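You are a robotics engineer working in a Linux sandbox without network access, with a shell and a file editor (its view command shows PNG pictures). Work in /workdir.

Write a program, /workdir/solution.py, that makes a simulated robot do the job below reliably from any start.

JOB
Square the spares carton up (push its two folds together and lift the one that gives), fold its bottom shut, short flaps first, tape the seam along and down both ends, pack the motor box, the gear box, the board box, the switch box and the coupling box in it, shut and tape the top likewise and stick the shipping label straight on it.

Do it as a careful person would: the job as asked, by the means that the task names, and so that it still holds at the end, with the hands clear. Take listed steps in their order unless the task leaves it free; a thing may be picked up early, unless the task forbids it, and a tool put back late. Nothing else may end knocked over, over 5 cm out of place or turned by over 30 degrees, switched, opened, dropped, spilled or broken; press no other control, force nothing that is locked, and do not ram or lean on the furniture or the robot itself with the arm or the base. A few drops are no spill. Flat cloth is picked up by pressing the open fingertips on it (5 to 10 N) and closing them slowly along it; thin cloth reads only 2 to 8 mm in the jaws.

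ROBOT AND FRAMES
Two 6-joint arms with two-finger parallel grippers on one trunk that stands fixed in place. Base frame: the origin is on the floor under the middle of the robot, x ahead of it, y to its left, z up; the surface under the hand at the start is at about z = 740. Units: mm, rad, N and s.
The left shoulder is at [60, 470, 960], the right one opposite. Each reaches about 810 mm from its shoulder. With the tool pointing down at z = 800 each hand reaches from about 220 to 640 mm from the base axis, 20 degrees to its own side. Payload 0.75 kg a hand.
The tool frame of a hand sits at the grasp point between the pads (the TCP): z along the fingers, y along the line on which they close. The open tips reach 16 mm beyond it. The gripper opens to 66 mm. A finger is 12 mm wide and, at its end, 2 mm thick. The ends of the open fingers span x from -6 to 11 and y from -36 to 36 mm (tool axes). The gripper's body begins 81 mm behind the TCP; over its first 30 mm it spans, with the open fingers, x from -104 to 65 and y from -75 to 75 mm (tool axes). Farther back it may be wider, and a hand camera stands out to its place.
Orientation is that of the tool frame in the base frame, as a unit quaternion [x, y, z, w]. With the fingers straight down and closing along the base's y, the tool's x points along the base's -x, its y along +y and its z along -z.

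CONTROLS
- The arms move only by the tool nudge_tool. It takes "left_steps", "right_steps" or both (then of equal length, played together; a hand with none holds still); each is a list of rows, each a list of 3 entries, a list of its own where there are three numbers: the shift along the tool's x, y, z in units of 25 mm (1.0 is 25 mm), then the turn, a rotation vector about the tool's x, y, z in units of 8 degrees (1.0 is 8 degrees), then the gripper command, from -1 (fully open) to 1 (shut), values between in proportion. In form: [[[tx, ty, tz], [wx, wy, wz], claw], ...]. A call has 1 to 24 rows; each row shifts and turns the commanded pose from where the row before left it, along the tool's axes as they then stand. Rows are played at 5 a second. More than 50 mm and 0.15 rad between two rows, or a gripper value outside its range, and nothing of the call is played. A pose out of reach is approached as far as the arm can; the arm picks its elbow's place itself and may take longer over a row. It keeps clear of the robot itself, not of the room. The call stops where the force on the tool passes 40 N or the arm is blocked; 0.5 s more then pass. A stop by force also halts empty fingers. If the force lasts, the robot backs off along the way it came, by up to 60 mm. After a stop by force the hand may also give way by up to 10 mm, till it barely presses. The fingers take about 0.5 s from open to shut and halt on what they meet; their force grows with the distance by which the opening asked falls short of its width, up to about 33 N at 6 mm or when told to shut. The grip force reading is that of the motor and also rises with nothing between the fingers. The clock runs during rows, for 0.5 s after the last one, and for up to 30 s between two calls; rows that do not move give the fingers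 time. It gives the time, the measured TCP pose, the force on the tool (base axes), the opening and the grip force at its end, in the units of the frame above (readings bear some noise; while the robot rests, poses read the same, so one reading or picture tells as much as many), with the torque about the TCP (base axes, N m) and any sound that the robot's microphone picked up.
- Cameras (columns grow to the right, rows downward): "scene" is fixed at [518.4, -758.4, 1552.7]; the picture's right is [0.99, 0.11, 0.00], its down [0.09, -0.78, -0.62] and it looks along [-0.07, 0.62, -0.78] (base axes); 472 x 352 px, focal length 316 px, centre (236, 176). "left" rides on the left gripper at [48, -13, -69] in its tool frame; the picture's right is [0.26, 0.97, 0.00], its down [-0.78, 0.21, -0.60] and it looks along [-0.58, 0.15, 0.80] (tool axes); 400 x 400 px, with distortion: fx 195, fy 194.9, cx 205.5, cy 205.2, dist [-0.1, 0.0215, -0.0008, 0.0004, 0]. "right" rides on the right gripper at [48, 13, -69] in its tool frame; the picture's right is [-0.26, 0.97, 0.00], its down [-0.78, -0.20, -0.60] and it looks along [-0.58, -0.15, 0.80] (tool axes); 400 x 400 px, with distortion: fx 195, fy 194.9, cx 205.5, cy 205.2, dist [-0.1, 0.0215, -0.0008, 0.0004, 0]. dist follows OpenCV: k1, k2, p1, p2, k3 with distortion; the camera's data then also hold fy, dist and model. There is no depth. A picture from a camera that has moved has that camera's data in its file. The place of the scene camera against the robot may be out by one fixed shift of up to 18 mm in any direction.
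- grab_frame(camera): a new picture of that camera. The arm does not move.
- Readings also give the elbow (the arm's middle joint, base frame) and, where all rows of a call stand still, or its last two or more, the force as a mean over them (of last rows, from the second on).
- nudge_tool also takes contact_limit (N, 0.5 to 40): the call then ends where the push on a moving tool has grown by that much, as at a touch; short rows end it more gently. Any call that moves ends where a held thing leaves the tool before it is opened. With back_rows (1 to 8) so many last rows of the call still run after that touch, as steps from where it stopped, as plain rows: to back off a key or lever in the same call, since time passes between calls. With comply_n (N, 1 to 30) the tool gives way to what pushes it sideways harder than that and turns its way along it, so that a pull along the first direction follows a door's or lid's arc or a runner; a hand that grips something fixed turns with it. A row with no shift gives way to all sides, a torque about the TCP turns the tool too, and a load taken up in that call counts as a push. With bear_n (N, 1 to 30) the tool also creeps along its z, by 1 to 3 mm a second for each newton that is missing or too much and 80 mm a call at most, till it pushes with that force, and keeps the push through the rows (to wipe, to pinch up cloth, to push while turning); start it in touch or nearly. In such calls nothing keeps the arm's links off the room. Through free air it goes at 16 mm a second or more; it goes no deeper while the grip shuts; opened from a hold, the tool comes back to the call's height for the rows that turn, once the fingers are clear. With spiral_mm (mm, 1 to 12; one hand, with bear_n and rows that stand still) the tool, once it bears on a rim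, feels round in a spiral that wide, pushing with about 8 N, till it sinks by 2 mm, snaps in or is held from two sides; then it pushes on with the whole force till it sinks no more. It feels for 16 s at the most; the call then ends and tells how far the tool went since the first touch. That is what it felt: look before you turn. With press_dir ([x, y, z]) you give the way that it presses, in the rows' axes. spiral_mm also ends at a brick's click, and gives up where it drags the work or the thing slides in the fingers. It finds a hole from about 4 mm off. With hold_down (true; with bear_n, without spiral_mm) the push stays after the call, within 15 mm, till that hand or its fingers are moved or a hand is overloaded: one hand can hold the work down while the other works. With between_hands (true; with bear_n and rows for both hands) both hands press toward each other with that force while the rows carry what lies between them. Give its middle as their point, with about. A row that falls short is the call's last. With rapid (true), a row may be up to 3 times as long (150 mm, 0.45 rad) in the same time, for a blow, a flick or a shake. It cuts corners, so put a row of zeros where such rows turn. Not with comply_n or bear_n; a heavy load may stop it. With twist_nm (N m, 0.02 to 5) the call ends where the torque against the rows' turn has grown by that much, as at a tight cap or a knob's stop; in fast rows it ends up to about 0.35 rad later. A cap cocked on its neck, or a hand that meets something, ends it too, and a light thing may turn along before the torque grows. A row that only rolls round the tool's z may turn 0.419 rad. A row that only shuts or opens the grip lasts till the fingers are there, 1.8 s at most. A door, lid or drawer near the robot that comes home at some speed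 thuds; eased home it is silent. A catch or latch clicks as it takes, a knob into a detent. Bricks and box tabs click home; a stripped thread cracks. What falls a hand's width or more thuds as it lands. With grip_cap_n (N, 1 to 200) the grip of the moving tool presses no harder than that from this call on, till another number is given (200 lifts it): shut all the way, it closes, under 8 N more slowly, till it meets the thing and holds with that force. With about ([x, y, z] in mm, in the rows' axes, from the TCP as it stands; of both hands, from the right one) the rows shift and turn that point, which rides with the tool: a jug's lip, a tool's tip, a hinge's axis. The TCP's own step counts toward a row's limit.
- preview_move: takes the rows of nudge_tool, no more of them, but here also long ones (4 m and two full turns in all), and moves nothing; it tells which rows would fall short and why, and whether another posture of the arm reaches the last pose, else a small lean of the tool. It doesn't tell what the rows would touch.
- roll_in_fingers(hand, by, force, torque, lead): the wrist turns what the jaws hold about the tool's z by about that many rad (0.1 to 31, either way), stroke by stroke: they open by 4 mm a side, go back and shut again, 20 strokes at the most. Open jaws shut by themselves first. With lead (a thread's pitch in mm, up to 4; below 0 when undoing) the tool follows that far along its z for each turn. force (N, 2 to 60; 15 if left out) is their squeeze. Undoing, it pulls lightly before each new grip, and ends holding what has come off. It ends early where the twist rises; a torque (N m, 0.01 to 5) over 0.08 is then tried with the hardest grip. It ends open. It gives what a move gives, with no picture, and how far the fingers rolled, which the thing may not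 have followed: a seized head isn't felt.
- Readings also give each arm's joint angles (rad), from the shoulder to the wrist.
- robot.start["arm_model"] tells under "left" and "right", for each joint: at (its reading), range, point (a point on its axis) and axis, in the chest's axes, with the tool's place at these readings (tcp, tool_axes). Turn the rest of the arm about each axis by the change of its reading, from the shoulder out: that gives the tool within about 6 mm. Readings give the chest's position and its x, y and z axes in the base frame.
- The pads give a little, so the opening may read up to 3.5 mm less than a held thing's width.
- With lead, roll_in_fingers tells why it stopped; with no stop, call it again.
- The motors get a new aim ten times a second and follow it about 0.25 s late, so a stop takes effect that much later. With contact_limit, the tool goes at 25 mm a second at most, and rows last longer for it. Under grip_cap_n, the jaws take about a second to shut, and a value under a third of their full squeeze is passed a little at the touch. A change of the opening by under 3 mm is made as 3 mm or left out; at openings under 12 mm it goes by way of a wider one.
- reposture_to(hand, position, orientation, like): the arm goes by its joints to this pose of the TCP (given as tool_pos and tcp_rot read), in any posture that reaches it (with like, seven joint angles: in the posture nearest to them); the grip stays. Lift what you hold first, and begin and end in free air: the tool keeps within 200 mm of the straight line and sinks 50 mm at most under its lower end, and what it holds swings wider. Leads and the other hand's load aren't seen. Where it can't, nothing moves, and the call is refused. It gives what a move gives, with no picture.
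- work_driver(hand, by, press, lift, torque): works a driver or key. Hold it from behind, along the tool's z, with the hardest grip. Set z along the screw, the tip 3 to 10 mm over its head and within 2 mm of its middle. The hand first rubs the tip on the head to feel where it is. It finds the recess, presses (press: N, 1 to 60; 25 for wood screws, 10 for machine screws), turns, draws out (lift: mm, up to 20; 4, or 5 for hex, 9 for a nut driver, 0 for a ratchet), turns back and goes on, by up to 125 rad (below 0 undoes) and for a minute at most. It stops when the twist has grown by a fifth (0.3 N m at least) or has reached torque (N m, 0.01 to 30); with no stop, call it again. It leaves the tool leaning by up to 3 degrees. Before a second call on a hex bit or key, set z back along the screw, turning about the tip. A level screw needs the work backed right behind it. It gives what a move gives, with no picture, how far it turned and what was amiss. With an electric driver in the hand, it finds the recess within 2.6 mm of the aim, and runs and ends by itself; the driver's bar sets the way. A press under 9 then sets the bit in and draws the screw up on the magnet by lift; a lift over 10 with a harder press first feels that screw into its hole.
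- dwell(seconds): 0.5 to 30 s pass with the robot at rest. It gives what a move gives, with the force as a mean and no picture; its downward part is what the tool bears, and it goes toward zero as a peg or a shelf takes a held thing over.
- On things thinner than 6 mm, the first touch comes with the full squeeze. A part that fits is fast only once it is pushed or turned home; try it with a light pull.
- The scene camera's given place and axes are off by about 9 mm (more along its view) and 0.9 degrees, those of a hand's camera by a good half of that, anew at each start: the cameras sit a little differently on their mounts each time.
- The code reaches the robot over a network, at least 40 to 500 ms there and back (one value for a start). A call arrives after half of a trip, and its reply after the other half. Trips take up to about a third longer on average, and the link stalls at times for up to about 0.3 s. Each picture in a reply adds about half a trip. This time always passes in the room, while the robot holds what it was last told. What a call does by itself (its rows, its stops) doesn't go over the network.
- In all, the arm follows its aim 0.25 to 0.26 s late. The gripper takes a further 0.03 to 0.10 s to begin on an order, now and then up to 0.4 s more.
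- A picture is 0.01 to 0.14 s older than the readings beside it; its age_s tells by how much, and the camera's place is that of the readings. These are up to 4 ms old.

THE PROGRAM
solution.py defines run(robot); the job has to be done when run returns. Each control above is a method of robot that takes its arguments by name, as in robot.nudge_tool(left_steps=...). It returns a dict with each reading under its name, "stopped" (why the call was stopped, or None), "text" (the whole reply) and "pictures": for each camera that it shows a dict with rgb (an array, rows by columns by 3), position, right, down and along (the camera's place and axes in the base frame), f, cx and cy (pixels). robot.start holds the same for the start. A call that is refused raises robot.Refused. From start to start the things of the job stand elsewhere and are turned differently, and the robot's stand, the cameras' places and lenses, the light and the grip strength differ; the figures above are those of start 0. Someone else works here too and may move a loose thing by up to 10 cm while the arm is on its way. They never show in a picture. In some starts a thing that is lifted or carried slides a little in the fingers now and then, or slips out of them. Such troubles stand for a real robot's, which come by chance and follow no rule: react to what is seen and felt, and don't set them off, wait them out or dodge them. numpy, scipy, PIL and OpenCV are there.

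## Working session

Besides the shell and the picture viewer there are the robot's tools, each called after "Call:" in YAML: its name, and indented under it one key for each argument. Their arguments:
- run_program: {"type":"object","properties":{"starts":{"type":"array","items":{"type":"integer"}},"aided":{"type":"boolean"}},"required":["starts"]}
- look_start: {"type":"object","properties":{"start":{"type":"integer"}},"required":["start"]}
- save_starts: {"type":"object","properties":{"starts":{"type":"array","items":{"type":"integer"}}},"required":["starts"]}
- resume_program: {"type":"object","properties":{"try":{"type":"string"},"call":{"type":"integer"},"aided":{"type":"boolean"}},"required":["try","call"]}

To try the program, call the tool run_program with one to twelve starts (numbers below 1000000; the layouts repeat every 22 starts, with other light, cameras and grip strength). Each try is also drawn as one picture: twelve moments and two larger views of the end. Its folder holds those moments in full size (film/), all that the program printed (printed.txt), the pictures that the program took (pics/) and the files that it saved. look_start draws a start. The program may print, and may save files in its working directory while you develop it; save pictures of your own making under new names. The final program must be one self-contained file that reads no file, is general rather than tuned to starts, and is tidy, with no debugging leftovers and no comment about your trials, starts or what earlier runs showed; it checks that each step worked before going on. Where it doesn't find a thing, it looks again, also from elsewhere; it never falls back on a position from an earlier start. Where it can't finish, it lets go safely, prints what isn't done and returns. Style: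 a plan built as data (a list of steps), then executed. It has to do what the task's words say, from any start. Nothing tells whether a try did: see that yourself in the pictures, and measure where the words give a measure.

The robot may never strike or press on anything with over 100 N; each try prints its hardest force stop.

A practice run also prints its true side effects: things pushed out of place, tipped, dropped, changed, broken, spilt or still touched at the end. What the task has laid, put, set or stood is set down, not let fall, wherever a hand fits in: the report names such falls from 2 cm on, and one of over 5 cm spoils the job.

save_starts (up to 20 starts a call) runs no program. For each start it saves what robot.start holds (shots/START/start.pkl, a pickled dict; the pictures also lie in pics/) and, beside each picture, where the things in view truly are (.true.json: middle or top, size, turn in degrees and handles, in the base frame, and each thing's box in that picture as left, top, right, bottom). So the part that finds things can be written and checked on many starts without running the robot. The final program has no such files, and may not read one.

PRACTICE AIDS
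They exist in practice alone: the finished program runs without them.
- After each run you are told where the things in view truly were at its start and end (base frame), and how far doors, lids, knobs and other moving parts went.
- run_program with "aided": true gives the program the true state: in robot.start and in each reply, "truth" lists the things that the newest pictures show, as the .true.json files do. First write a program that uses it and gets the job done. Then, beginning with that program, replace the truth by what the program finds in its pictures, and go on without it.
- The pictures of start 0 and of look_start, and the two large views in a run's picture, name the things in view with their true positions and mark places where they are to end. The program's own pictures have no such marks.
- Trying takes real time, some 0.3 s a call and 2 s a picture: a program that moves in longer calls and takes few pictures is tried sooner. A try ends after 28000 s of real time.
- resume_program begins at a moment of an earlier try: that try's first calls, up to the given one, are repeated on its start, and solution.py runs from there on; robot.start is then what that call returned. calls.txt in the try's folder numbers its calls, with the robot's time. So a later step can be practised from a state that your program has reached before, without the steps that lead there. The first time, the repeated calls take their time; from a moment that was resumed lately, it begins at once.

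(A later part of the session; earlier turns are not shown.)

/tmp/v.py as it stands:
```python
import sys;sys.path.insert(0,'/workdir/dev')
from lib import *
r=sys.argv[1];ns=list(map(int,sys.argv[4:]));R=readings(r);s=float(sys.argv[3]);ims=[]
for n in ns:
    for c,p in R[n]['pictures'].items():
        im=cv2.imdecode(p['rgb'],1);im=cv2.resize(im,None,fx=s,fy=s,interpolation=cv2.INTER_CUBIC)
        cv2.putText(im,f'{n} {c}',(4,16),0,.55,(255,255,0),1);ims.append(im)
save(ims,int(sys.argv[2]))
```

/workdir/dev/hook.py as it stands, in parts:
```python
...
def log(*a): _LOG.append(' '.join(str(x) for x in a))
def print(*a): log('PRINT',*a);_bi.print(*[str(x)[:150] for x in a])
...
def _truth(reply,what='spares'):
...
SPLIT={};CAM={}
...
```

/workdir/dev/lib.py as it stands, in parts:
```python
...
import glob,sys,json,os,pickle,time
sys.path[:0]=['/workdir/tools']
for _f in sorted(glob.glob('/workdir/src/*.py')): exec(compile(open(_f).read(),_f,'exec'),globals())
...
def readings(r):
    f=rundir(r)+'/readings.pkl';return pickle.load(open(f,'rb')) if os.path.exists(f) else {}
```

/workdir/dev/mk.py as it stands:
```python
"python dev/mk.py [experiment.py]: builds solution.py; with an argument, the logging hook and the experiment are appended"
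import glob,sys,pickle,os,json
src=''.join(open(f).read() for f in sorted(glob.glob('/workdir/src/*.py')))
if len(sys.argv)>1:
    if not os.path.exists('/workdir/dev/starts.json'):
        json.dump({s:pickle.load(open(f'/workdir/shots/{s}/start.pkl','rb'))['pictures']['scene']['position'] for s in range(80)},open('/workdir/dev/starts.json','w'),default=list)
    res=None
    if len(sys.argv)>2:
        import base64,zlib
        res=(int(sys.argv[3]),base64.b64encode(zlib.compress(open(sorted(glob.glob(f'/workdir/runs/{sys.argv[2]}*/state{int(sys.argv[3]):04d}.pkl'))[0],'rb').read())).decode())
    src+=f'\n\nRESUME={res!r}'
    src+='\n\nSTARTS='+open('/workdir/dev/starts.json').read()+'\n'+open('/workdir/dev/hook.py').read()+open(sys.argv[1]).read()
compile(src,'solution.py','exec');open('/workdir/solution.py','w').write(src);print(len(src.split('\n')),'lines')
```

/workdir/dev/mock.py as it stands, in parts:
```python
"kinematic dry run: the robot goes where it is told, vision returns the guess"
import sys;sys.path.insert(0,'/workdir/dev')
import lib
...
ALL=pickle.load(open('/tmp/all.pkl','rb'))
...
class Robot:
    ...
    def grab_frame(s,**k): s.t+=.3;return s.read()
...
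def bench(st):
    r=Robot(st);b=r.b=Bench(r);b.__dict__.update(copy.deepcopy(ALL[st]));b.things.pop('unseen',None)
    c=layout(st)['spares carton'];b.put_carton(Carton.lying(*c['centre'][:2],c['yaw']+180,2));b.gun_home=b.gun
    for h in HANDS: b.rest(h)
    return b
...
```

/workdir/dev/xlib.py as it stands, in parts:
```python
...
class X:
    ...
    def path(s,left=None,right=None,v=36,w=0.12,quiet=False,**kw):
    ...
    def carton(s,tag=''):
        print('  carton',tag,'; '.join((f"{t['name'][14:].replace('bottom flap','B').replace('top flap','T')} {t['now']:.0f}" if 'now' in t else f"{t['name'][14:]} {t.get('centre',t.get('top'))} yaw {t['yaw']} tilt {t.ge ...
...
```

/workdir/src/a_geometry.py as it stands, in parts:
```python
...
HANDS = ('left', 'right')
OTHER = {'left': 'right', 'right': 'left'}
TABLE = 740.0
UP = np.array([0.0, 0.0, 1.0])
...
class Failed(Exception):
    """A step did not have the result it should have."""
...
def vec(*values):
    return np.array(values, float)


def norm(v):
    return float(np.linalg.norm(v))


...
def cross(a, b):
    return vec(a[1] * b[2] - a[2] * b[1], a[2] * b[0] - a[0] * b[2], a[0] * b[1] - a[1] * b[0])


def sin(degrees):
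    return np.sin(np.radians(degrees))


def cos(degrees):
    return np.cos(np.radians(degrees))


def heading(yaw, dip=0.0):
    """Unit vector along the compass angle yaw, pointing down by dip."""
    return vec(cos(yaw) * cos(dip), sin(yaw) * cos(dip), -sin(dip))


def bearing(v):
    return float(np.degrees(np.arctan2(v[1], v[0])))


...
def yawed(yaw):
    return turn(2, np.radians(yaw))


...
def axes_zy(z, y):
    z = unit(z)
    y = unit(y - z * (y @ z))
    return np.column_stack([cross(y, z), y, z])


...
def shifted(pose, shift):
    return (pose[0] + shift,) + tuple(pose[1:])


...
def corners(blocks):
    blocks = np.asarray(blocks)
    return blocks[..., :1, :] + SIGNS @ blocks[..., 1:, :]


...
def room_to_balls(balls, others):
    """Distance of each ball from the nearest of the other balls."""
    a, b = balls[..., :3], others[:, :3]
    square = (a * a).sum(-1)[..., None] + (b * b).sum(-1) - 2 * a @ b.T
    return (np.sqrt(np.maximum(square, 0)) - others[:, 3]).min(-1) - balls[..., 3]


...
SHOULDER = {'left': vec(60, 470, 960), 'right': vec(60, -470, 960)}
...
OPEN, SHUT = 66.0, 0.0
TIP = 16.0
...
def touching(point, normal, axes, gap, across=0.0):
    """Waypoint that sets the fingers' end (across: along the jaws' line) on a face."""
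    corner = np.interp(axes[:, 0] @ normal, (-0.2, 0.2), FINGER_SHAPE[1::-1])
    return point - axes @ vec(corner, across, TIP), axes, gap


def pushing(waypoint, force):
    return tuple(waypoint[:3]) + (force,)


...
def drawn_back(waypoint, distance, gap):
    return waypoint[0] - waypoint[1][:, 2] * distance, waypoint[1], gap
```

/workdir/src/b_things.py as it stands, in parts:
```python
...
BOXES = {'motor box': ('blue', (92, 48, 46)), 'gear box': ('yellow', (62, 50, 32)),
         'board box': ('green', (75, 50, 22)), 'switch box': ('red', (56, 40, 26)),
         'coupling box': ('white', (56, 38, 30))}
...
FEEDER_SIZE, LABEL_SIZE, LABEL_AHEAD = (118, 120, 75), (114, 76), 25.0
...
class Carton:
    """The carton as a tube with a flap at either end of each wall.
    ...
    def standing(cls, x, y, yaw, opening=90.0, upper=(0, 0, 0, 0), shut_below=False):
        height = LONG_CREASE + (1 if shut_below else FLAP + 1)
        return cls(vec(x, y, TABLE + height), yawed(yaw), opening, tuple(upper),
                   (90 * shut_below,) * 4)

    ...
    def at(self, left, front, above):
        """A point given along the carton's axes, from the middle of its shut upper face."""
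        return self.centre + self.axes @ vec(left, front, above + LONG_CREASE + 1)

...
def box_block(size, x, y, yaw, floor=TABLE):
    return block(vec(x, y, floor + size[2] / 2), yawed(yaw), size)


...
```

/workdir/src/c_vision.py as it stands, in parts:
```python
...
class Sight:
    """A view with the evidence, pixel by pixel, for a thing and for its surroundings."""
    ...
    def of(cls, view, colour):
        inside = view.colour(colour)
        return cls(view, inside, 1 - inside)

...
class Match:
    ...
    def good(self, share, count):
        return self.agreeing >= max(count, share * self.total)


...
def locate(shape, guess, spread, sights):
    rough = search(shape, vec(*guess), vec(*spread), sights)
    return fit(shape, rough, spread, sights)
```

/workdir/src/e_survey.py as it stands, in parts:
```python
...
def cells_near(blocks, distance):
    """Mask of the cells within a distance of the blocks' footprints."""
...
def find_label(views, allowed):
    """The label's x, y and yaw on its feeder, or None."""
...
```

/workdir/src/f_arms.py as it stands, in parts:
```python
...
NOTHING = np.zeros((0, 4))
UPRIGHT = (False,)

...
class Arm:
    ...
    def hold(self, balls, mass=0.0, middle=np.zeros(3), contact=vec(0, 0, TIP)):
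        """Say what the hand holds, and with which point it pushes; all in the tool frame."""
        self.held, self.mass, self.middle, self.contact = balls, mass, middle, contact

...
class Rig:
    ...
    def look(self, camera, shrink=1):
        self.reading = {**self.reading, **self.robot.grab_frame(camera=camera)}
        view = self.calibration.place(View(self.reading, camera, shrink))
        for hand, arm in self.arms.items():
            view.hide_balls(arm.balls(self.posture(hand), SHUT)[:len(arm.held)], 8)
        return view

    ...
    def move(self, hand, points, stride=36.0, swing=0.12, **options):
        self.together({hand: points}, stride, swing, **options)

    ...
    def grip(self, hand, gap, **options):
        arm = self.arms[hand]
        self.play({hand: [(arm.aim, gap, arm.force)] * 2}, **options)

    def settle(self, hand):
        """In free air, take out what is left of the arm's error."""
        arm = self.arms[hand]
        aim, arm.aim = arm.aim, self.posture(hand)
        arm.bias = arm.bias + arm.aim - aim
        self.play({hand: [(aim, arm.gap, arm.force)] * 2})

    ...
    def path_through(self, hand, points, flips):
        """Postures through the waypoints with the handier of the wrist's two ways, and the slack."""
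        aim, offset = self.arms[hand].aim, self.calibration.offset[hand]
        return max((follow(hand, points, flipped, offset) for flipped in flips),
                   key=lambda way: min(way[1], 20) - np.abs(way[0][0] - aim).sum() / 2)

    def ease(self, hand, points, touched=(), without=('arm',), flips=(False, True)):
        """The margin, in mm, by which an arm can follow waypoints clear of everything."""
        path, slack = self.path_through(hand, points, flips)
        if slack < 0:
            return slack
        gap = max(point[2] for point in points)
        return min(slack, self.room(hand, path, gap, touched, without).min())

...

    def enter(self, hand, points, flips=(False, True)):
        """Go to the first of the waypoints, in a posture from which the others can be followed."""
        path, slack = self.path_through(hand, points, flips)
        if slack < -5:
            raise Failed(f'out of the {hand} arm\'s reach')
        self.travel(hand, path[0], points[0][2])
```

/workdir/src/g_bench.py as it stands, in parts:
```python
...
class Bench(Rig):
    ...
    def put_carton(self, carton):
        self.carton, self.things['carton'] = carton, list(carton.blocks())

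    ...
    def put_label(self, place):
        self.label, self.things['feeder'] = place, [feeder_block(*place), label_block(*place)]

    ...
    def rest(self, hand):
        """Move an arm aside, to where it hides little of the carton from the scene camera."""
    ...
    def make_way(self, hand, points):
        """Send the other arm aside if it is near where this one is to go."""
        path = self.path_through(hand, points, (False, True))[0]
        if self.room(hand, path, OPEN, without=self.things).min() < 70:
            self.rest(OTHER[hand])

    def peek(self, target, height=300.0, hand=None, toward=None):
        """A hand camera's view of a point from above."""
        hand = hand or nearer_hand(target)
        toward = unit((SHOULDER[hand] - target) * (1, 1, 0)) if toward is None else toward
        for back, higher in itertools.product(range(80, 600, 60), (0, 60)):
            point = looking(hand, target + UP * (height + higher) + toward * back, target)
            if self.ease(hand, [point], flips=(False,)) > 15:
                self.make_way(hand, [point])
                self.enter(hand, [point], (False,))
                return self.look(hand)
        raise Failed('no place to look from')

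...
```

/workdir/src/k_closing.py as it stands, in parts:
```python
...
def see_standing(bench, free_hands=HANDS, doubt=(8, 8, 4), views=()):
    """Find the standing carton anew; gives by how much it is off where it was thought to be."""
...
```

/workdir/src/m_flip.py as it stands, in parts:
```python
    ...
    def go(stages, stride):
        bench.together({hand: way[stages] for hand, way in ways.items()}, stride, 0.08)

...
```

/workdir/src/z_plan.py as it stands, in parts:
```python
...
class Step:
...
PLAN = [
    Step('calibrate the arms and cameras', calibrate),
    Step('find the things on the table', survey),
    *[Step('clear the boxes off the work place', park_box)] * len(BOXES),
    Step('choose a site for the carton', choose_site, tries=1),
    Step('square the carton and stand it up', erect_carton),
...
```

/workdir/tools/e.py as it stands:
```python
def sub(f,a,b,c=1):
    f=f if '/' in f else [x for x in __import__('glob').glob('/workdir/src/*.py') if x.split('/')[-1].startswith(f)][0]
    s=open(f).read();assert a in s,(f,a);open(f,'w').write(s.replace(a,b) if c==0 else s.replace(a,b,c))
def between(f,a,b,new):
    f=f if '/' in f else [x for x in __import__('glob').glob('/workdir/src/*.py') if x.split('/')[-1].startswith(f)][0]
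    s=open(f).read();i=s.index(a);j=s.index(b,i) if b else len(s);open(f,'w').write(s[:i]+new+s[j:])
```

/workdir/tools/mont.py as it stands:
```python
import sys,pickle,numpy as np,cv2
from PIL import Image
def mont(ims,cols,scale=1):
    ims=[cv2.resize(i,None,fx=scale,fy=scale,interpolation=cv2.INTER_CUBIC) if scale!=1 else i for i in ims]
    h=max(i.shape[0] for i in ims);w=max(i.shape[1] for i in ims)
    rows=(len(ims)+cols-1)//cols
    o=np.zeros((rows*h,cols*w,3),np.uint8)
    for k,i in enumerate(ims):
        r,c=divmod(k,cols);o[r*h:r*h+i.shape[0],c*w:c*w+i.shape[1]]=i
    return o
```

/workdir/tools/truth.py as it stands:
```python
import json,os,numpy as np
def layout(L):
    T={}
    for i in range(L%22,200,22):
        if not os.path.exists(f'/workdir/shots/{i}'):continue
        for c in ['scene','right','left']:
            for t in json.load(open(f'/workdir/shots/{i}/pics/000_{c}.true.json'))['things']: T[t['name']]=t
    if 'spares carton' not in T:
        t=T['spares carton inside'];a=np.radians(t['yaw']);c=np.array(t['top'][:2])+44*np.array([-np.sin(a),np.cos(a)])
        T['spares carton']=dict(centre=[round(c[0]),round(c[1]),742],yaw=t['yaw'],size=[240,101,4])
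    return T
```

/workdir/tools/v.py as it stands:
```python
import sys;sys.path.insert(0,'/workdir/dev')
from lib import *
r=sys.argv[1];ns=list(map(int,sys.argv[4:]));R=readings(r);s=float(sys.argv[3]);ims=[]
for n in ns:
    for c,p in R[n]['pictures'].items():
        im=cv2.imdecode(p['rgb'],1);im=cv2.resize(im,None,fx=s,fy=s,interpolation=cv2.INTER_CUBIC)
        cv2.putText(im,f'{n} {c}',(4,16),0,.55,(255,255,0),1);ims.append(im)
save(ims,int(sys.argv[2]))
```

```bash
cd /workdir && cat > src/o_label.py <<'E'


# --------------------------------------------------------- steps: the label

PINCHED = 15.0
HANGING_LABEL = np.array([[0, 0, TIP, 95.0]])
LABEL_SPOTS = [(along, aside, turned) for along in (0, 20, -20, 40, -40) for aside in (43, -43)
               for turned in (180, 0)]


@dataclass
class Pinch:
    """How the label's end is held: which hand, which way up, and how far from the side."""
    hand: str
    roll: int
    lean: float
    pitch: float

    def way(self, place, height, stations):
        """Waypoints by a label's end; a station is ahead, above, the label's pitch and the gap."""
        side, way = heading(place[2] + 90), []
        for ahead, above, pitch, gap in stations:
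            onward = heading(place[2], pitch)
            axes = axes_zy(onward * cos(self.lean) + side * sin(self.lean),
                           cross(onward, side) * self.roll)
            point = vec(*place[:2], height + above)
            point += heading(place[2]) * (ahead + PINCHED - LABEL_SIZE[0] / 2)
            way.append((point - axes[:, 2] * TIP, axes, gap))
        return way

    def peeling(self, label):
        grip, *lift = self.way(label, TABLE + FEEDER_SIZE[2], [
            (0, 2, self.pitch, 34), (0, 12, self.pitch, SHUT), (10, 45, 38, SHUT),
            (15, 85, 38, SHUT), (15, 125, 30, SHUT)])
        return [shifted(drawn_back(grip, 45, 34), UP * 30), drawn_back(grip, 25, 34), grip] + lift

    def laying(self, carton, place):
        return self.way(place, carton.at(0, 0, 0)[2], [
            (0, 100, 22, SHUT), (0, 50, 22, SHUT), (0, 30, 28, SHUT), (0, 12, 36, SHUT),
            (0, 13, 36, 16), (-22, 20, 36, 16), (-45, 50, 36, 16)])


def label_place(carton, spot):
    return vec(*carton.at(*spot[:2], 0)[:2], carton.yaw + spot[2])


def label_pinches(bench):
    """The pinches that can peel the label off, with the carton out of the way; plain ones first."""
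    pinches = [Pinch(hand, roll, lean, pitch) for pitch, lean, hand, roll in itertools.product(
        (25, 40), (0, 20, -20, 40, -40, 55, -55), HANDS, (1, -1))]
    return [pinch for pinch in pinches
            if bench.ease(pinch.hand, pinch.peeling(bench.label), ['feeder'], ('arm', 'carton')) > 5]


def plan_label(bench, pinches, margin):
    """A pinch and a spot on the shut carton with that margin of reach and room, or None."""
    pinches = [pinch for pinch in pinches
               if bench.ease(pinch.hand, pinch.peeling(bench.label), ['feeder']) > margin]
    for spot, pinch in itertools.product(LABEL_SPOTS, pinches):
        way = pinch.laying(bench.carton, label_place(bench.carton, spot))
        if bench.ease(pinch.hand, way, ['carton']) > margin:
            return pinch, spot
    return None


def see_label(bench, views, guess, raised=0.0):
    """Where the label lies on the carton, its near end raised by so much; None if not seen."""
    (length, width), top = LABEL_SIZE, bench.carton.at(0, 0, 0)[2]
    sections = [[(along, side * width / 2, height) for side in (1, -1)]
                for along, height in ((-length / 2, raised), (-8, 0), (length / 2, 0))]
    pieces = [np.array(near + far) for near, far in zip(sections, sections[1:])]
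    match = locate(lambda v: [vec(*v[:2], top) + piece @ yawed(v[2]).T for piece in pieces],
                   guess, (12, 12, 8), [Sight.of(view, 'white') for view in views])
    return match.values if match.good(0.55, 30) else None


def see_laid_label(bench, hand):
    views = []
    for height in (220, 300):
        views += [bench.peek(bench.carton.at(0, 0, 0), height, hand), bench.look('scene')]
        place = see_label(bench, views, bench.label)
        if place is not None:
            bench.label = place
            return
    raise Failed('the label does not show on the carton')


def peel_label(bench):
    """Find the label anew, pinch its free end and lift it off; gives the pinch and its spot."""
    feeder = bench.things['feeder']
    for height in (240, 330):
        views = [bench.peek(feeder[1][0], height), bench.look('scene')]
        label = find_label(views, cells_near(feeder, 120))
        if label is not None:
            break
    else:
        raise Failed('there is no label on the feeder')
    bench.put_label(label)
    pinches = label_pinches(bench)
    plan = plan_label(bench, pinches, 14) or plan_label(bench, pinches, 4)
    if not plan:
        raise Failed('no hand can take the label to the carton')
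    hand, way = plan[0].hand, plan[0].peeling(label)
    bench.rest(OTHER[hand])
    bench.enter(hand, way)
    bench.settle(hand)
    bench.move(hand, way[1:3], 8)
    bench.settle(hand)
    bench.grip(hand, SHUT)
    bench.move(hand, way[3:], 7, 0.06)
    bench.arms[hand].hold(HANGING_LABEL)
    return plan


def lay_label(bench):
    """Lower the label onto a long flap, slide it straight while it is still held, and let go."""
    see_standing(bench)
    pinch, spot = peel_label(bench)
    hand, goal = pinch.hand, label_place(bench.carton, spot)
    aim, way = goal, pinch.laying(bench.carton, goal)
    bench.enter(hand, way)
    bench.settle(hand)
    bench.arms[hand].hold(NOTHING)
    bench.move(hand, way[1:4], 7, 0.06)
    for _ in range(3):
        place = see_label(bench, [bench.look(hand), bench.look('scene')], goal, 20)
        if place is None or norm((place - goal) * (1, 1, 5)) < 8:
            break
        aim = aim + goal - place
        way = pinch.laying(bench.carton, aim)
        bench.move(hand, way[3:4], 4, 0.03)
    bench.move(hand, way[4:5] * 2 + way[5:], 6)
    bench.label = goal
    see_laid_label(bench, hand)


def rubbing_way(bench, hand, dip):
    """A slanted fingertip goes from the label's middle over all of it."""
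    centre = vec(*bench.label[:2], bench.carton.at(0, 0, 0)[2])
    toward = bearing(centre - SHOULDER[hand])
    axes = axes_zy(heading(toward, dip), heading(toward + 90))
    way = [touching(centre + yawed(bench.label[2]) @ vec(along, aside, 0), UP, axes, SHUT)
           for along, aside in ((0, 0), (50, 0), (50, 28), (-50, 28), (-50, -28), (50, -28),
                                (50, 0), (-50, 0))]
    return ([shifted(way[0], UP * 60), shifted(way[0], UP * 10)]
            + [pushing(point, -UP * 7) for point in way] + [shifted(way[-1], UP * 60)])


def rub_label(bench):
    hand, dip = max(itertools.product(HANDS, (55, 40)), key=lambda choice: min(
        25, bench.ease(choice[0], rubbing_way(bench, *choice), ['carton'], flips=UPRIGHT)))
    way = rubbing_way(bench, hand, dip)
    bench.rest(OTHER[hand])
    bench.enter(hand, way, UPRIGHT)
    bench.move(hand, way[1:2], 12)
    bench.move(hand, way[2:3], 4)
    bench.move(hand, way[3:], 8)
    see_laid_label(bench, hand)
    bench.rest(hand)
    see_standing(bench)
    askew = abs((bench.label[2] - bench.carton.yaw + 90) % 180 - 90)
    if askew > 5:
        raise Failed(f'the label is {askew:.0f} degrees askew')
E
cat > /tmp/t56.py <<'E'
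import sys;sys.path.insert(0,'/workdir/dev')
from mock import *
for st in ALL:
    b=bench(st)
    for n in BOXES: b.things.pop(n)
    t=time.time();P=label_pinches(b);print(st,b.label,len(P),[(p.hand[0],p.roll,p.lean,p.pitch) for p in P][:12],round(time.time()-t,2))
    for site in((460,-200,125),(430,-200,120),(450,-250,120)):
        b.put_carton(Carton.standing(*site,upper=(90,)*4,shut_below=True));t=time.time()
        print('   ',site,plan_label(b,P,14) or ('4',plan_label(b,P,4)),round(time.time()-t,2))
E
python /tmp/t56.py
```

```text
0 [556.5 168.6  15.3] 20 [('l', 1, 0, 25), ('l', -1, 0, 25), ('l', 1, 20, 25), ('l', -1, 20, 25), ('l', 1, -20, 25), ('l', -1, -20, 25), ('l', 1, -40, 25), ('l', -1, -40, 25), ('l', 1, -55, 25), ('l', -1, -55, 25), ('l', 1, 0, 40), ('l', -1, 0, 40)] 0.12
    (460, -200, 125) (Pinch(hand='left', roll=1, lean=-20, pitch=25), (0, 43, 180)) 0.08
    (430, -200, 120) (Pinch(hand='left', roll=1, lean=20, pitch=25), (0, 43, 180)) 0.07
    (450, -250, 120) (Pinch(hand='left', roll=1, lean=-20, pitch=25), (40, 43, 180)) 0.52
2 [664.9 131.7  -9.7] 16 [('l', 1, 0, 25), ('l', -1, 0, 25), ('l', 1, 20, 25), ('l', -1, 20, 25), ('l', 1, -40, 25), ('l', -1, -40, 25), ('l', 1, -55, 25), ('l', -1, -55, 25), ('l', 1, 0, 40), ('l', -1, 0, 40), ('l', 1, 20, 40), ('l', -1, 20, 40)] 0.12
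    (460, -200, 125) (Pinch(hand='left', roll=1, lean=20, pitch=25), (0, -43, 180)) 0.12
    (430, -200, 120) (Pinch(hand='left', roll=1, lean=20, pitch=25), (0, 43, 180)) 0.06
    (450, -250, 120) (Pinch(hand='left', roll=1, lean=20, pitch=25), (40, -43, 180)) 0.46
5 [633.8  83.4 -18.9] 18 [('l', 1, 0, 25), ('l', -1, 0, 25), ('l', 1, 20, 25), ('l', -1, 20, 25), ('l', 1, -40, 25), ('l', -1, -40, 25), ('l', 1, -55, 25), ('l', -1, -55, 25), ('l', 1, 0, 40), ('l', -1, 0, 40), ('l', 1, 20, 40), ('l', -1, 20, 40)] 0.12
    (460, -200, 125) (Pinch(hand='left', roll=1, lean=20, pitch=25), (0, -43, 180)) 0.11
    (430, -200, 120) (Pinch(hand='left', roll=1, lean=20, pitch=25), (0, 43, 180)) 0.06
    (450, -250, 120) (Pinch(hand='left', roll=1, lean=20, pitch=25), (40, -43, 180)) 0.41
10 [ 649.6 -108.4   -6.3] 15 [('r', 1, 0, 25), ('r', -1, 0, 25), ('r', 1, 20, 25), ('r', -1, 20, 25), ('r', -1, 40, 25), ('r', 1, 55, 25), ('r', -1, 55, 25), ('r', 1, 0, 40), ('r', -1, 0, 40), ('r', 1, 20, 40), ('r', -1, 20, 40), ('r', 1, 40, 40)] 0.11
    (460, -200, 125) ('4', None) 0.1
    (430, -200, 120) ('4', None) 0.1
    (450, -250, 120) ('4', None) 0.1
12 [542.8 -43.5  11.2] 28 [('r', 1, 0, 25), ('r', -1, 0, 25), ('l', 1, -20, 25), ('l', -1, -20, 25), ('r', 1, -20, 25), ('r', -1, -20, 25), ('r', 1, 40, 25), ('r', -1, 40, 25), ('l', 1, -40, 25), ('l', -1, -40, 25), ('r', 1, 55, 25), ('r', -1, 55, 25)] 0.13
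    (460, -200, 125) ('4', None) 0.22
    (430, -200, 120) ('4', None) 0.32
    (450, -250, 120) (Pinch(hand='right', roll=1, lean=-20, pitch=25), (0, 43, 180)) 0.09
15 [597.9 136.3  21.7] 16 [('l', 1, 0, 25), ('l', -1, 0, 25), ('l', 1, -20, 25), ('l', -1, -20, 25), ('l', 1, -40, 25), ('l', -1, -40, 25), ('l', 1, -55, 25), ('l', -1, -55, 25), ('l', 1, 0, 40), ('l', -1, 0, 40), ('l', 1, -20, 40), ('l', -1, -20, 40)] 0.11
    (460, -200, 125) (Pinch(hand='left', roll=1, lean=-20, pitch=25), (0, 43, 180)) 0.06
    (430, -200, 120) (Pinch(hand='left', roll=1, lean=-20, pitch=25), (0, 43, 180)) 0.06
    (450, -250, 120) (Pinch(hand='left', roll=1, lean=-20, pitch=25), (40, 43, 180)) 0.39
16 [700.7 145.   -0.8] 12 [('l', 1, 0, 25), ('l', -1, 0, 25), ('l', 1, -40, 25), ('l', -1, -40, 25), ('l', 1, -55, 25), ('l', -1, -55, 25), ('l', 1, 0, 40), ('l', -1, 0, 40), ('l', 1, -40, 40), ('l', -1, -40, 40), ('l', 1, -55, 40), ('l', -1, -55, 40)] 0.11
    (460, -200, 125) (Pinch(hand='left', roll=1, lean=-40, pitch=25), (40, -43, 180)) 0.35
    (430, -200, 120) (Pinch(hand='left', roll=1, lean=-40, pitch=25), (40, -43, 180)) 0.35
    (450, -250, 120) ('4', None) 0.92
21 [634.3 -72.1  15.9] 16 [('r', 1, 0, 25), ('r', -1, 0, 25), ('r', 1, -20, 25), ('r', -1, -20, 25), ('r', 1, 40, 25), ('r', -1, 40, 25), ('r', 1, 55, 25), ('r', -1, 55, 25), ('r', 1, 0, 40), ('r', -1, 0, 40), ('r', 1, -20, 40), ('r', -1, -20, 40)] 0.11
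    (460, -200, 125) ('4', None) 0.1
    (430, -200, 120) ('4', None) 0.1
    (450, -250, 120) ('4', None) 0.1
```

```bash
cd /workdir && cat > dev/x12.py <<'E'
def back_off(b): pass
_sl=see_label
def see_label(b,views,guess,raised=0.):
    p=_sl(b,views,guess,raised);t=_TRUTH['shipping label'];log(f'  #{_N[0]} label',guess,'->',p,'truth',t['centre'],t['yaw']+90,t['foot_top_z']);return p
def snap(s,what='spares',camera='scene'):
    x=s.robot.grab_frame(camera=camera);log(f'    snap {_N[0]}:',_truth(x,what)[:110],{k:v for k,v in _TRUTH.get('shipping label',{}).items() if k in('centre','yaw','tilt','foot_top_z')})
SPLIT['rub_label']=2;SPLIT['go']=3
def site(b): b.site=vec(450,-195,122)
PLAN[:]=[Step('lay',lay_label,tries=1),Step('rub',rub_label,tries=1),Step('s',site),Step('flip',turn_carton_over,tries=1)]
E
python dev/mk.py dev/x12.py 093 358
```

```text
2726 lines
```

Call:
resume_program:
  try: "093_start0"
  call: 358
  aided: true

```text
start 0: the program ran to its end; ended at 670 s after 26 calls; force stops 0; side effects: sc label is still touched; picture: runs/100_start0/film.png
truly, at the start (base frame, mm): spares carton middle [420.0, -255.0, 742.0], turned -71.0 degrees; motor box middle [376.0, -40.0, 763.0], turned -94.0 degrees; spares carton inside top [378.0, -269.0, 828.0], turned -71.0 degrees; gear box middle [441.0, 102.0, 756.0], turned 21.0 degrees; board box middle [501.0, -26.0, 751.0], turned -78.0 degrees; switch box middle [379.0, 196.0, 753.0], turned 48.0 degrees; coupling box middle [593.0, -156.0, 755.0], turned 106.0 degrees; shipping label middle [557.0, 163.0, 815.0], turned -75.0 degrees; spares carton left bottom flap middle [323.0, -251.0, 749.0], turned to 0.0 degrees (shut 90.0, open 0.0); spares carton left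 wall middle [408.0, -221.0, 749.0], turned to 2.0 degrees (shut 90.0, open 0.0); spares carton front bottom flap middle [331.0, -286.0, 742.0], turned to 0.0 degrees (shut 90.0, open 0.0); spares carton left top flap middle [493.0, -192.0, 749.0], turned to 0.0 degrees (shut 90.0, open 0.0); spares carton front top flap middle [508.0, -223.0, 742.0], turned to 0.0 degrees (shut 90.0, open 0.0); spares carton back bottom flap middle [388.0, -446.0, 752.0], turned to 0.0 degrees (shut 90.0, open 0.0); spares carton back wall middle [476.0, -415.0, 752.0], turned to 178.0 degrees (shut 90.0, open 0.0); label feeder middle [582.0, 169.0, 777.0], turned -75.0 degrees
truly, at the end (base frame, mm): spares carton middle [319.0, -189.0, 876.0], turned -78.0 degrees; motor box middle [370.0, -794.0, 763.0], turned 134.0 degrees; spares carton inside top [404.0, -171.0, 921.0], turned -78.0 degrees; gear box middle [479.0, -904.0, 756.0], turned -46.0 degrees; board box middle [369.0, -915.0, 751.0], turned -145.0 degrees; switch box middle [642.0, -774.0, 753.0], turned -28.0 degrees; coupling box middle [492.0, -776.0, 755.0], turned 145.0 degrees; shipping label middle [293.0, 30.0, 1141.0], turned -59.0 degrees; spares carton left bottom flap middle [388.0, -98.0, 923.0], turned to 89.8 degrees (shut 90.0, open 0.0); spares carton left wall middle [381.0, -55.0, 876.0], turned to 87.7 degrees (shut 90.0, open 0.0); spares carton right wall middle [429.0, -294.0, 876.0], turned to 87.7 degrees (shut 90.0, open 0.0); spares carton front bottom flap middle [362.0, -180.0, 927.0], turned to 90.1 degrees (shut 90.0, open 0.0); spares carton right bottom flap middle [422.0, -251.0, 923.0], turned to 89.8 degrees (shut 90.0, open 0.0); spares carton back bottom flap middle [448.0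, -169.0, 927.0], turned to 90.1 degrees (shut 90.0, open 0.0); red tape gun middle [524.0, -642.0, 769.0], turned 14.0 degrees; spares carton right top flap middle [429.0, -294.0, 787.0], turned to 0.0 degrees (shut 90.0, open 0.0)
truly, parts that move: spares carton left bottom flap turns from 90 (shut) to 0 (open) degrees: 0 at the start, 0 to 89.8 on the way, 89.8 at the end; spares carton left wall turns from 90 (shut) to 0 (open) degrees: 2 at the start, 2 to 87.7 on the way, 87.7 at the end; spares carton front bottom flap turns from 90 (shut) to 0 (open) degrees: 0 at the start, 0 to 90.1 on the way, 90.1 at the end; spares carton left top flap turns from 90 (shut) to 0 (open) degrees: 0 at the start, -1.1 to 0 on the way, -1.1 at the end; spares carton front top flap turns from 90 (shut) to 0 (open) degrees: 0 at the start, 0 to 1 on the way, 0.8 at the end; spares carton back bottom flap turns from 90 (shut) to 0 (open) degrees: 0 at the start, 0 to 90.2 on the way, 90.1 at the end; spares carton back wall turns from 90 (shut) to 0 (open) degrees: 178 at the start, 92.3 to 178 on the way, 92.3 at the end; spares carton right wall turns from 90 (shut) to 0 (open) degrees: 87.7 at the start, 87.7 to 87.7 on the way, 87.7 at the end
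trouble in "lay": the label does not show on the carton
not done: lay; rub; s; flip
```

```bash
cd /workdir && dev/p 100 250
```

```text
/workdir/runs/100_start0
START -1
resumed; lags [array([-1.5,  1.7, -3.7]), array([ 1.3, -1.2, -1.2])]
== lay () call 358 t621
  #359 see [ 460.9 -202.   125.    90. ] -> [ 461.2 -201.3  125.1   89.9] front [ 390.1 -251.4  877.5] | truth  [385, -250, 876] y-55.0 t90; rightB 90; rightW 88
#365 t636 settle:1160 peel_label:2440 | l lag(1,2,-1) r0 g33.9 F(0,0,0) est(0,0,0) rd10
#366 t639 peel_label:2441 | l lag(4,2,1) r1 g33.9 F(0,0,0) est(-1,0,0) rd11
#367 t640 settle:1160 peel_label:2442 | l lag(1,-2,0) r0 g33.9 F(0,0,0) est(-2,1,1) rd2
#368 t642 grip:1153 peel_label:2443 | l lag(3,-1,3) r1 g0.0 F(0,0,0) est(-3,1,-2) rd6
#369 t646 peel_label:2444 | l lag(0,-1,-1) r0 g0.0 F(0,0,0) est(-2,1,0) rd13
#371 t652 settle:1160 lay_label:2456 | l lag(-1,0,1) r0 g0.0 F(0,0,0) est(1,-1,-1) rd16
#372 t655 lay_label:2458 | l lag(2,0,1) r0 g0.0 F(0,0,0) est(-1,1,-1) rd21
  #374 label [ 426.  -226.   305.1] -> [ 433.  -229.1  306. ] truth [426.0, -226.0, 940.0] -54.0 [929.0, 952.0]
#375 t658 lay_label:2465 | l lag(4,4,0) r0 g0.0 F(0,0,0) est(-1,0,-2) rd25
  #377 label [ 426.  -226.   305.1] -> [ 428.3 -221.9  305.1] truth [421.0, -219.0, 940.0] -55.0 [929.0, 952.0]
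#378 t662 lay_label:2466 | l lag(-1,0,-3) r0 g16.2 F(0,0,0) est(-1,2,-1) rd18
  #381 label [ 426.  -226.   305.1] -> None truth [321.0, -37.0, 1069.0] 31.0 [1001.0, 1137.0]
  #384 label [ 426.  -226.   305.1] -> None truth [286.0, 25.0, 1141.0] 31.0 [1073.0, 1209.0]
PRINT trouble in "lay": the label does not show on the carton
   cpu 1 site [ 452.6 -194.1  119.6]
MARK 384
PRINT not done: lay; rub; s; flip
```

```bash
cd /workdir && python tools/v.py 100 4 1 373 374 376 377 380 381 383 384; python - <<'E'
import sys;sys.path.insert(0,'/workdir/dev')
from lib import *
R=readings('100')
for n in range(376,385):
    x=R[n];print(n,x.get('time'),[ (t['name'][-12:],t.get('centre'),t.get('yaw')) for t in x.get('truth',[]) if t['name'] in('spares carton','shipping label')],x.get('left_tool_pos'),x.get('left_contact_force'))
E
```

```text
376 None [('pares carton', [381.0, -245.0, 877.0], -55.0), ('ipping label', [421.0, -219.0, 940.0], -145.0)] None None
377 None [('pares carton', [381.0, -245.0, 877.0], -55.0), ('ipping label', [421.0, -219.0, 940.0], -145.0)] None None
378 662.0 [('pares carton', [321.0, -188.0, 876.0], -79.0), ('ipping label', [369.0, -186.0, 954.0], -168.0)] [360.2, -141.3, 991.0] [8.2, -15.9, -1.3]
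379 665.7 [('pares carton', [319.0, -189.0, 876.0], -78.0), ('ipping label', [322.0, -38.0, 1069.0], -59.0)] [336.2, 7.7, 1116.7] [-0.3, 0.0, -6.2]
380 None [('pares carton', [319.0, -189.0, 876.0], -78.0), ('ipping label', [329.0, -33.0, 1069.0], -60.0)] None None
381 None [('pares carton', [319.0, -189.0, 876.0], -78.0), ('ipping label', [321.0, -37.0, 1069.0], -59.0)] None None
382 668.5 [('pares carton', [319.0, -189.0, 876.0], -78.0), ('ipping label', [293.0, 29.0, 1141.0], -59.0)] [303.0, 63.2, 1192.4] [-0.7, 0.5, -6.0]
383 None [('pares carton', [319.0, -189.0, 876.0], -78.0), ('ipping label', [286.0, 25.0, 1141.0], -59.0)] None None
384 None [('pares carton', [319.0, -189.0, 876.0], -78.0), ('ipping label', [286.0, 25.0, 1141.0], -59.0)] None None
```

View /workdir/v/a.png

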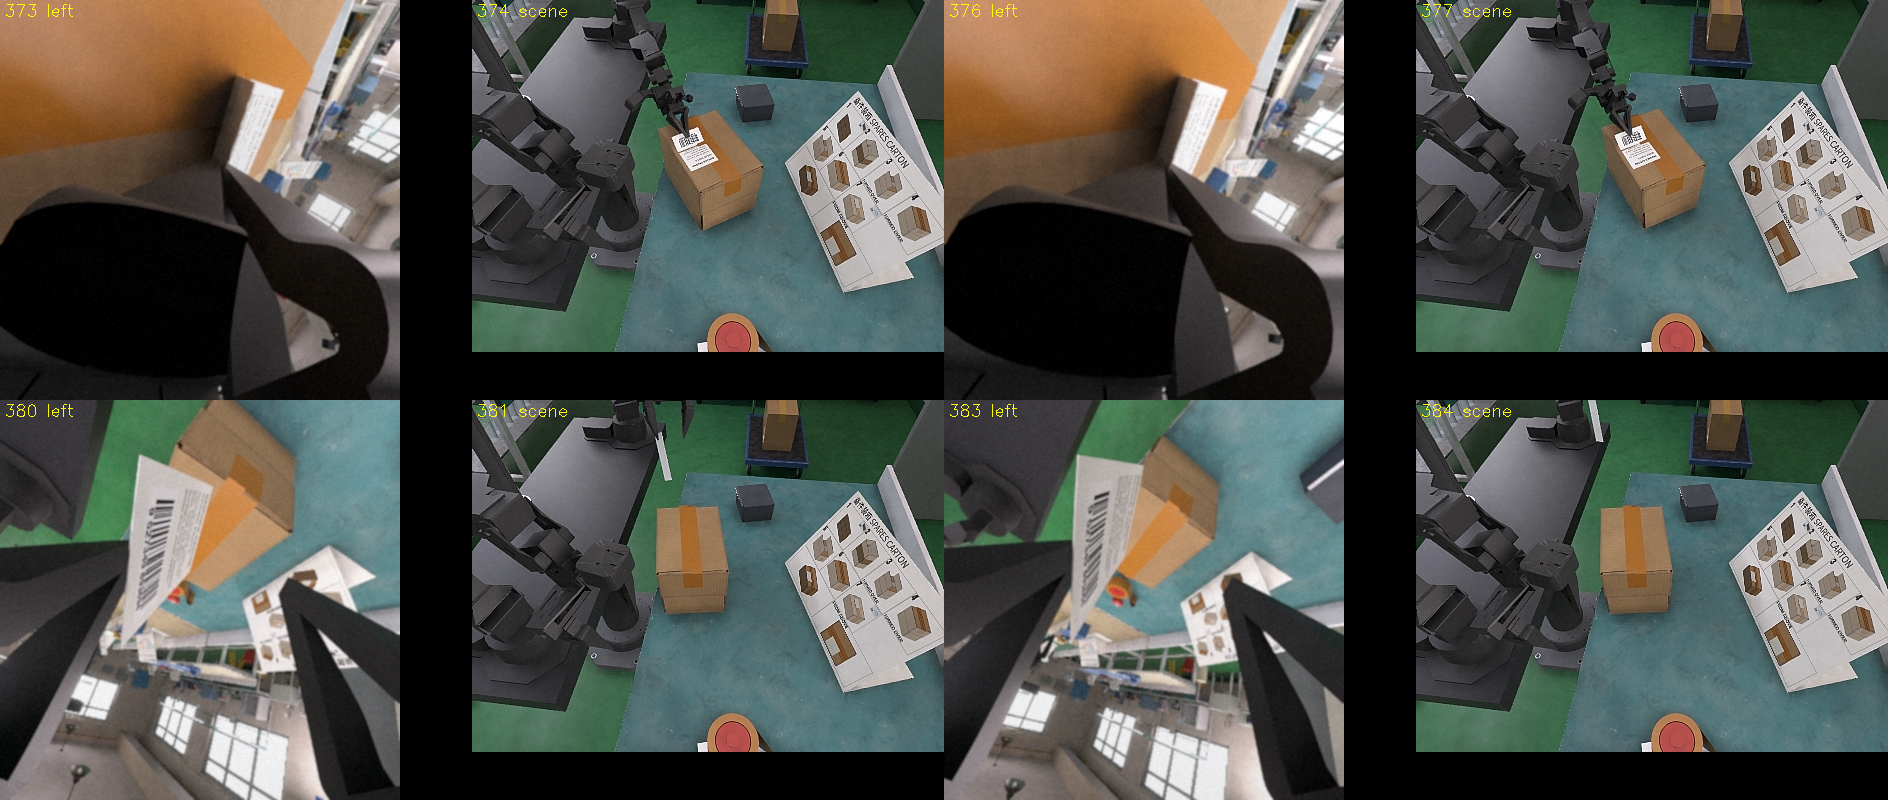

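```bash
cd /workdir && cat > src/o_label.py <<'E'


# --------------------------------------------------------- steps: the label

PINCHED = 15.0
HANGING_LABEL = np.array([[0, 0, TIP, 95.0]])
LABEL_SPOTS = [(along, aside, turned) for along in (0, 20, -20, 40, -40) for aside in (43, -43)
               for turned in (180, 0)]
FIRST_RUB = [(48, 0), (0, 0)]
FULL_RUB = [(0, 0), (-50, 0), (-50, 27), (50, 27), (50, -27), (-50, -27), (-50, 0), (50, 0)]


@dataclass
class Pinch:
    """How the label's end is held: which hand, which way up, how far from the side and above."""
    hand: str
    roll: int
    lean: float
    pitch: float

    def way(self, place, height, stations):
        """Waypoints by a label's end; a station is ahead, above, the label's pitch and the gap."""
        side, way = heading(place[2] + 90), []
        for ahead, above, pitch, gap in stations:
            onward = heading(place[2], pitch)
            axes = axes_zy(onward * cos(self.lean) + side * sin(self.lean),
                           cross(onward, side) * self.roll)
            point = vec(*place[:2], height + above)
            point += heading(place[2]) * (ahead + PINCHED - LABEL_SIZE[0] / 2)
            way.append((point - axes[:, 2] * TIP, axes, gap))
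        return way

    def peeling(self, label):
        steep = max(self.pitch, 38)
        grip, *lift = self.way(label, TABLE + FEEDER_SIZE[2], [
            (0, 2, self.pitch, 34), (0, 12, self.pitch, SHUT), (10, 45, steep, SHUT),
            (15, 85, steep, SHUT), (15, 125, 30, SHUT)])
        return [shifted(drawn_back(grip, 45, 34), UP * 30), drawn_back(grip, 25, 34), grip] + lift

    def laying(self, carton, place):
        return self.way(place, carton.at(0, 0, 0)[2], [
            (0, 100, 22, SHUT), (0, 50, 22, SHUT), (0, 30, 28, SHUT), (-2, 12, 36, SHUT),
            (-2, 13, 36, 16), (-35, 15, 36, 16), (-55, 45, 36, 16)])


def label_place(carton, spot):
    return vec(*carton.at(*spot[:2], 0)[:2], carton.yaw + spot[2])


def rubbing_ways(carton, hand, place, track):
    """Ways for a fingertip along a track on the label, slanted so that it slides easily."""
    centre = vec(*place[:2], carton.at(0, 0, 0)[2])
    for more, dip in itertools.product((0, 35, -35), (55, 36)):
        toward = bearing(centre - SHOULDER[hand]) + more
        axes = axes_zy(heading(toward, dip), heading(toward + 90))
        way = [touching(centre + yawed(place[2]) @ vec(*point, 0), UP, axes, SHUT) for point in track]
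        yield ([shifted(way[0], UP * 50), shifted(way[0], UP * 10)]
               + [pushing(point, -UP * 9) for point in way] + [shifted(way[-1], UP * 50)])


def label_pinches(bench):
    """The pinches that can peel the label off, with the carton out of the way; plain ones first."""
    pinches = [Pinch(hand, roll, lean, pitch) for pitch, lean, hand, roll in itertools.product(
        (25, 40, 55), (0, 20, -20, 40, -40, 55, -55), HANDS, (1, -1))]
    return [pinch for pinch in pinches
            if bench.ease(pinch.hand, pinch.peeling(bench.label), ['feeder'], ('arm', 'carton')) > 5]


def plan_label(bench, pinches, margin):
    """A pinch, a place on the shut carton and the other hand's way, with that margin; or None."""
    carton = bench.carton
    pinches = {(pinch.hand, pinch.roll, pinch.lean): pinch for pinch in pinches[::-1]
               if bench.ease(pinch.hand, pinch.peeling(bench.label), ['feeder']) > margin}
    for spot, pinch in itertools.product(LABEL_SPOTS, sorted(
            pinches.values(), key=lambda pinch: 2 * pinch.pitch + abs(pinch.lean))):
        place, other = label_place(carton, spot), OTHER[pinch.hand]
        way = pinch.laying(carton, place)
        if bench.ease(pinch.hand, way, ['carton']) > margin:
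            holder = bench.path_through(pinch.hand, way[3:], EITHER_WRIST)[0][0]
            balls = bench.arms[pinch.hand].balls(holder, 16)
            for rub in rubbing_ways(carton, other, place, FIRST_RUB):
                path, slack = bench.path_through(other, rub, UPRIGHT)
                if (slack > margin and bench.ease(other, rub, ['carton'], flips=UPRIGHT) > margin
                        and room_to_balls(bench.arms[other].balls(path, SHUT), balls).min() > 18):
                    return pinch, place, rub
    return None


def see_fed_label(bench):
    views, feeder = [], bench.things['feeder']
    for height in (240, 330):
        views += [bench.peek(feeder[1][0], height), bench.look('scene')]
        label = find_label(views, cells_near(feeder, 120))
        if label is not None:
            bench.put_label(label)
            return
    raise Failed('there is no label on the feeder')


def see_laid_label(bench):
    views, floor = [], bench.carton.at(0, 0, 0)[2]
    for height in (220, 300):
        views += [bench.peek(bench.carton.at(0, 0, 0), height), bench.look('scene')]
        match = locate(lambda v: [corners(box_block(LABEL_SIZE + (0.4,), *v, floor))], bench.label,
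                       (15, 15, 8), [Sight.of(view, 'white') for view in views])
        if match.good(0.6, 30):
            bench.label = match.values
            return
    raise Failed('the label does not show on the carton')


def peel_label(bench, pinch):
    hand, way = pinch.hand, pinch.peeling(bench.label)
    bench.rest(OTHER[hand])
    bench.enter(hand, way)
    bench.settle(hand)
    bench.move(hand, way[1:3], 8)
    bench.settle(hand)
    bench.grip(hand, SHUT)
    bench.move(hand, way[3:], 7, 0.06)
    bench.arms[hand].hold(HANGING_LABEL)


def lay_label(bench):
    """One hand lays the label on a long flap; the other holds it down while the first lets go."""
    see_standing(bench)
    see_fed_label(bench)
    pinches = label_pinches(bench)
    plan = plan_label(bench, pinches, 14) or plan_label(bench, pinches, 3)
    if not plan:
        raise Failed('no hand can take the label to the carton')
    pinch, place, rub = plan
    hand, other, way = pinch.hand, OTHER[pinch.hand], pinch.laying(bench.carton, place)
    peel_label(bench, pinch)
    bench.enter(hand, way)
    bench.settle(hand)
    bench.arms[hand].hold(NOTHING)
    bench.move(hand, way[1:4], 7, 0.06)
    bench.enter(other, rub, UPRIGHT)
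    bench.move(other, rub[1:2], 12)
    bench.move(other, rub[2:-1], 4)
    bench.move(hand, way[4:5] * 2 + way[5:], 5)
    bench.move(other, rub[-1:], 12)
    bench.label = place
    for hand in HANDS:
        bench.rest(hand)
    see_standing(bench)
    see_laid_label(bench)


def rub_label(bench):
    choices = [(hand, way) for hand in HANDS[::-1]
               for way in rubbing_ways(bench.carton, hand, bench.label, FULL_RUB)]
    hand, way = max(choices, key=lambda choice: min(
        25, bench.ease(*choice, ['carton'], flips=UPRIGHT)))
    bench.make_way(hand, way)
    bench.enter(hand, way, UPRIGHT)
    bench.move(hand, way[1:2], 12)
    bench.move(hand, way[2:3], 4)
    bench.move(hand, way[3:], 8)
    see_laid_label(bench)
    for hand in HANDS:
        bench.rest(hand)
    see_standing(bench)
    askew = abs((bench.label[2] - bench.carton.yaw + 90) % 180 - 90)
    if askew > 5:
        raise Failed(f'the label is {askew:.0f} degrees askew')
E
python - <<'E'
import sys;sys.path.insert(0,'/workdir/tools')
from e import *
sub('f',"UPRIGHT = (False,)","UPRIGHT, EITHER_WRIST = (False,), (False, True)")
sub('f',"without=('arm',), flips=(False, True))","without=('arm',), flips=EITHER_WRIST)")
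sub('f',"def enter(self, hand, points, flips=(False, True))","def enter(self, hand, points, flips=EITHER_WRIST)")
sub('g',"points, (False, True))[0]","points, EITHER_WRIST)[0]")
sub('g',"flips=(False,))","flips=UPRIGHT)")
sub('g',"[point], (False,))","[point], UPRIGHT)")
E
cat > dev/x12.py <<'E'
def back_off(b): pass
_sl=see_laid_label
def see_laid_label(b):
    g=b.label;_sl(b);t=_TRUTH['shipping label'];log(f'  #{_N[0]} label',g,'->',b.label,'truth',t['centre'],t['yaw']+90,t['foot_top_z'])
def snap(s,what='spares',camera='scene'):
    x=s.robot.grab_frame(camera=camera);log(f'    snap {_N[0]}:',_truth(x,what)[:80],[v for k,v in _TRUTH.get('shipping label',{}).items() if k in('centre','yaw','tilt','foot_top_z')])
SPLIT['lay_label']=1;SPLIT['go']=4
def site(b): b.site=vec(450,-195,122)
PLAN[:]=[Step('lay',lay_label,tries=1),Step('rub',rub_label,tries=1),Step('s',site),Step('flip',turn_carton_over,tries=1)]
E
python dev/mk.py dev/x12.py 093 358; sed -i 's/print(.   .,site,plan_label(b,P,14) or (.4.,plan_label(b,P,4)),/print("   ",site,(plan_label(b,P,14) or (4,*(plan_label(b,P,4) or [0])))[:2],/; s/\[:12\]/[:0]/' /tmp/t56.py; python /tmp/t56.py
```

```text
2730 lines
0 [556.5 168.6  15.3] 28 [] 0.18
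    (460, -200, 125) (Pinch(hand='left', roll=-1, lean=-20, pitch=25), array([ 424.8, -224.7,  305. ])) 0.1
    (430, -200, 120) (Pinch(hand='left', roll=-1, lean=-20, pitch=25), array([ 392.8, -221.5,  300. ])) 0.1
    (450, -250, 120) (Pinch(hand='left', roll=-1, lean=-20, pitch=25), array([ 392.8, -236.9,  300. ])) 0.33
2 [664.9 131.7  -9.7] 22 [] 0.17
    (460, -200, 125) (Pinch(hand='left', roll=-1, lean=20, pitch=25), array([ 495.2, -175.3,  305. ])) 0.11
    (430, -200, 120) (Pinch(hand='left', roll=-1, lean=20, pitch=25), array([ 392.8, -221.5,  300. ])) 0.08
    (450, -250, 120) (Pinch(hand='left', roll=-1, lean=20, pitch=25), array([ 467.2, -193.9,  300. ])) 0.28
5 [633.8  83.4 -18.9] 26 [] 0.17
    (460, -200, 125) (Pinch(hand='left', roll=-1, lean=20, pitch=25), array([ 495.2, -175.3,  305. ])) 0.12
    (430, -200, 120) (Pinch(hand='left', roll=-1, lean=20, pitch=25), array([ 392.8, -221.5,  300. ])) 0.09
    (450, -250, 120) (Pinch(hand='left', roll=-1, lean=20, pitch=25), array([ 467.2, -193.9,  300. ])) 0.3
10 [ 649.6 -108.4   -6.3] 21 [] 0.16
    (460, -200, 125) (4, Pinch(hand='right', roll=-1, lean=0, pitch=55)) 0.28
    (430, -200, 120) (4, Pinch(hand='right', roll=-1, lean=0, pitch=55)) 0.21
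    (450, -250, 120) (4, 0) 0.63
12 [542.8 -43.5  11.2] 38 [] 0.19
    (460, -200, 125) (4, 0) 0.27
    (430, -200, 120) (4, 0) 0.3
    (450, -250, 120) (Pinch(hand='left', roll=-1, lean=-20, pitch=25), array([ 392.8, -236.9,  300. ])) 0.55
15 [597.9 136.3  21.7] 22 [] 0.18
    (460, -200, 125) (Pinch(hand='left', roll=-1, lean=-20, pitch=25), array([ 424.8, -224.7,  305. ])) 0.08
    (430, -200, 120) (Pinch(hand='left', roll=-1, lean=-20, pitch=25), array([ 392.8, -221.5,  300. ])) 0.08
    (450, -250, 120) (Pinch(hand='left', roll=-1, lean=-20, pitch=25), array([ 392.8, -236.9,  300. ])) 0.26
16 [700.7 145.   -0.8] 16 [] 0.17
    (460, -200, 125) (Pinch(hand='left', roll=-1, lean=-40, pitch=25), array([ 472.3, -142.6,  305. ])) 0.22
    (430, -200, 120) (Pinch(hand='left', roll=-1, lean=-40, pitch=25), array([ 447.2, -143.9,  300. ])) 0.22
    (450, -250, 120) (4, 0) 0.55
21 [634.3 -72.1  15.9] 22 [] 0.18
    (460, -200, 125) (4, Pinch(hand='right', roll=-1, lean=0, pitch=55)) 0.24
    (430, -200, 120) (4, Pinch(hand='right', roll=-1, lean=0, pitch=55)) 0.22
    (450, -250, 120) (4, 0) 0.47
```

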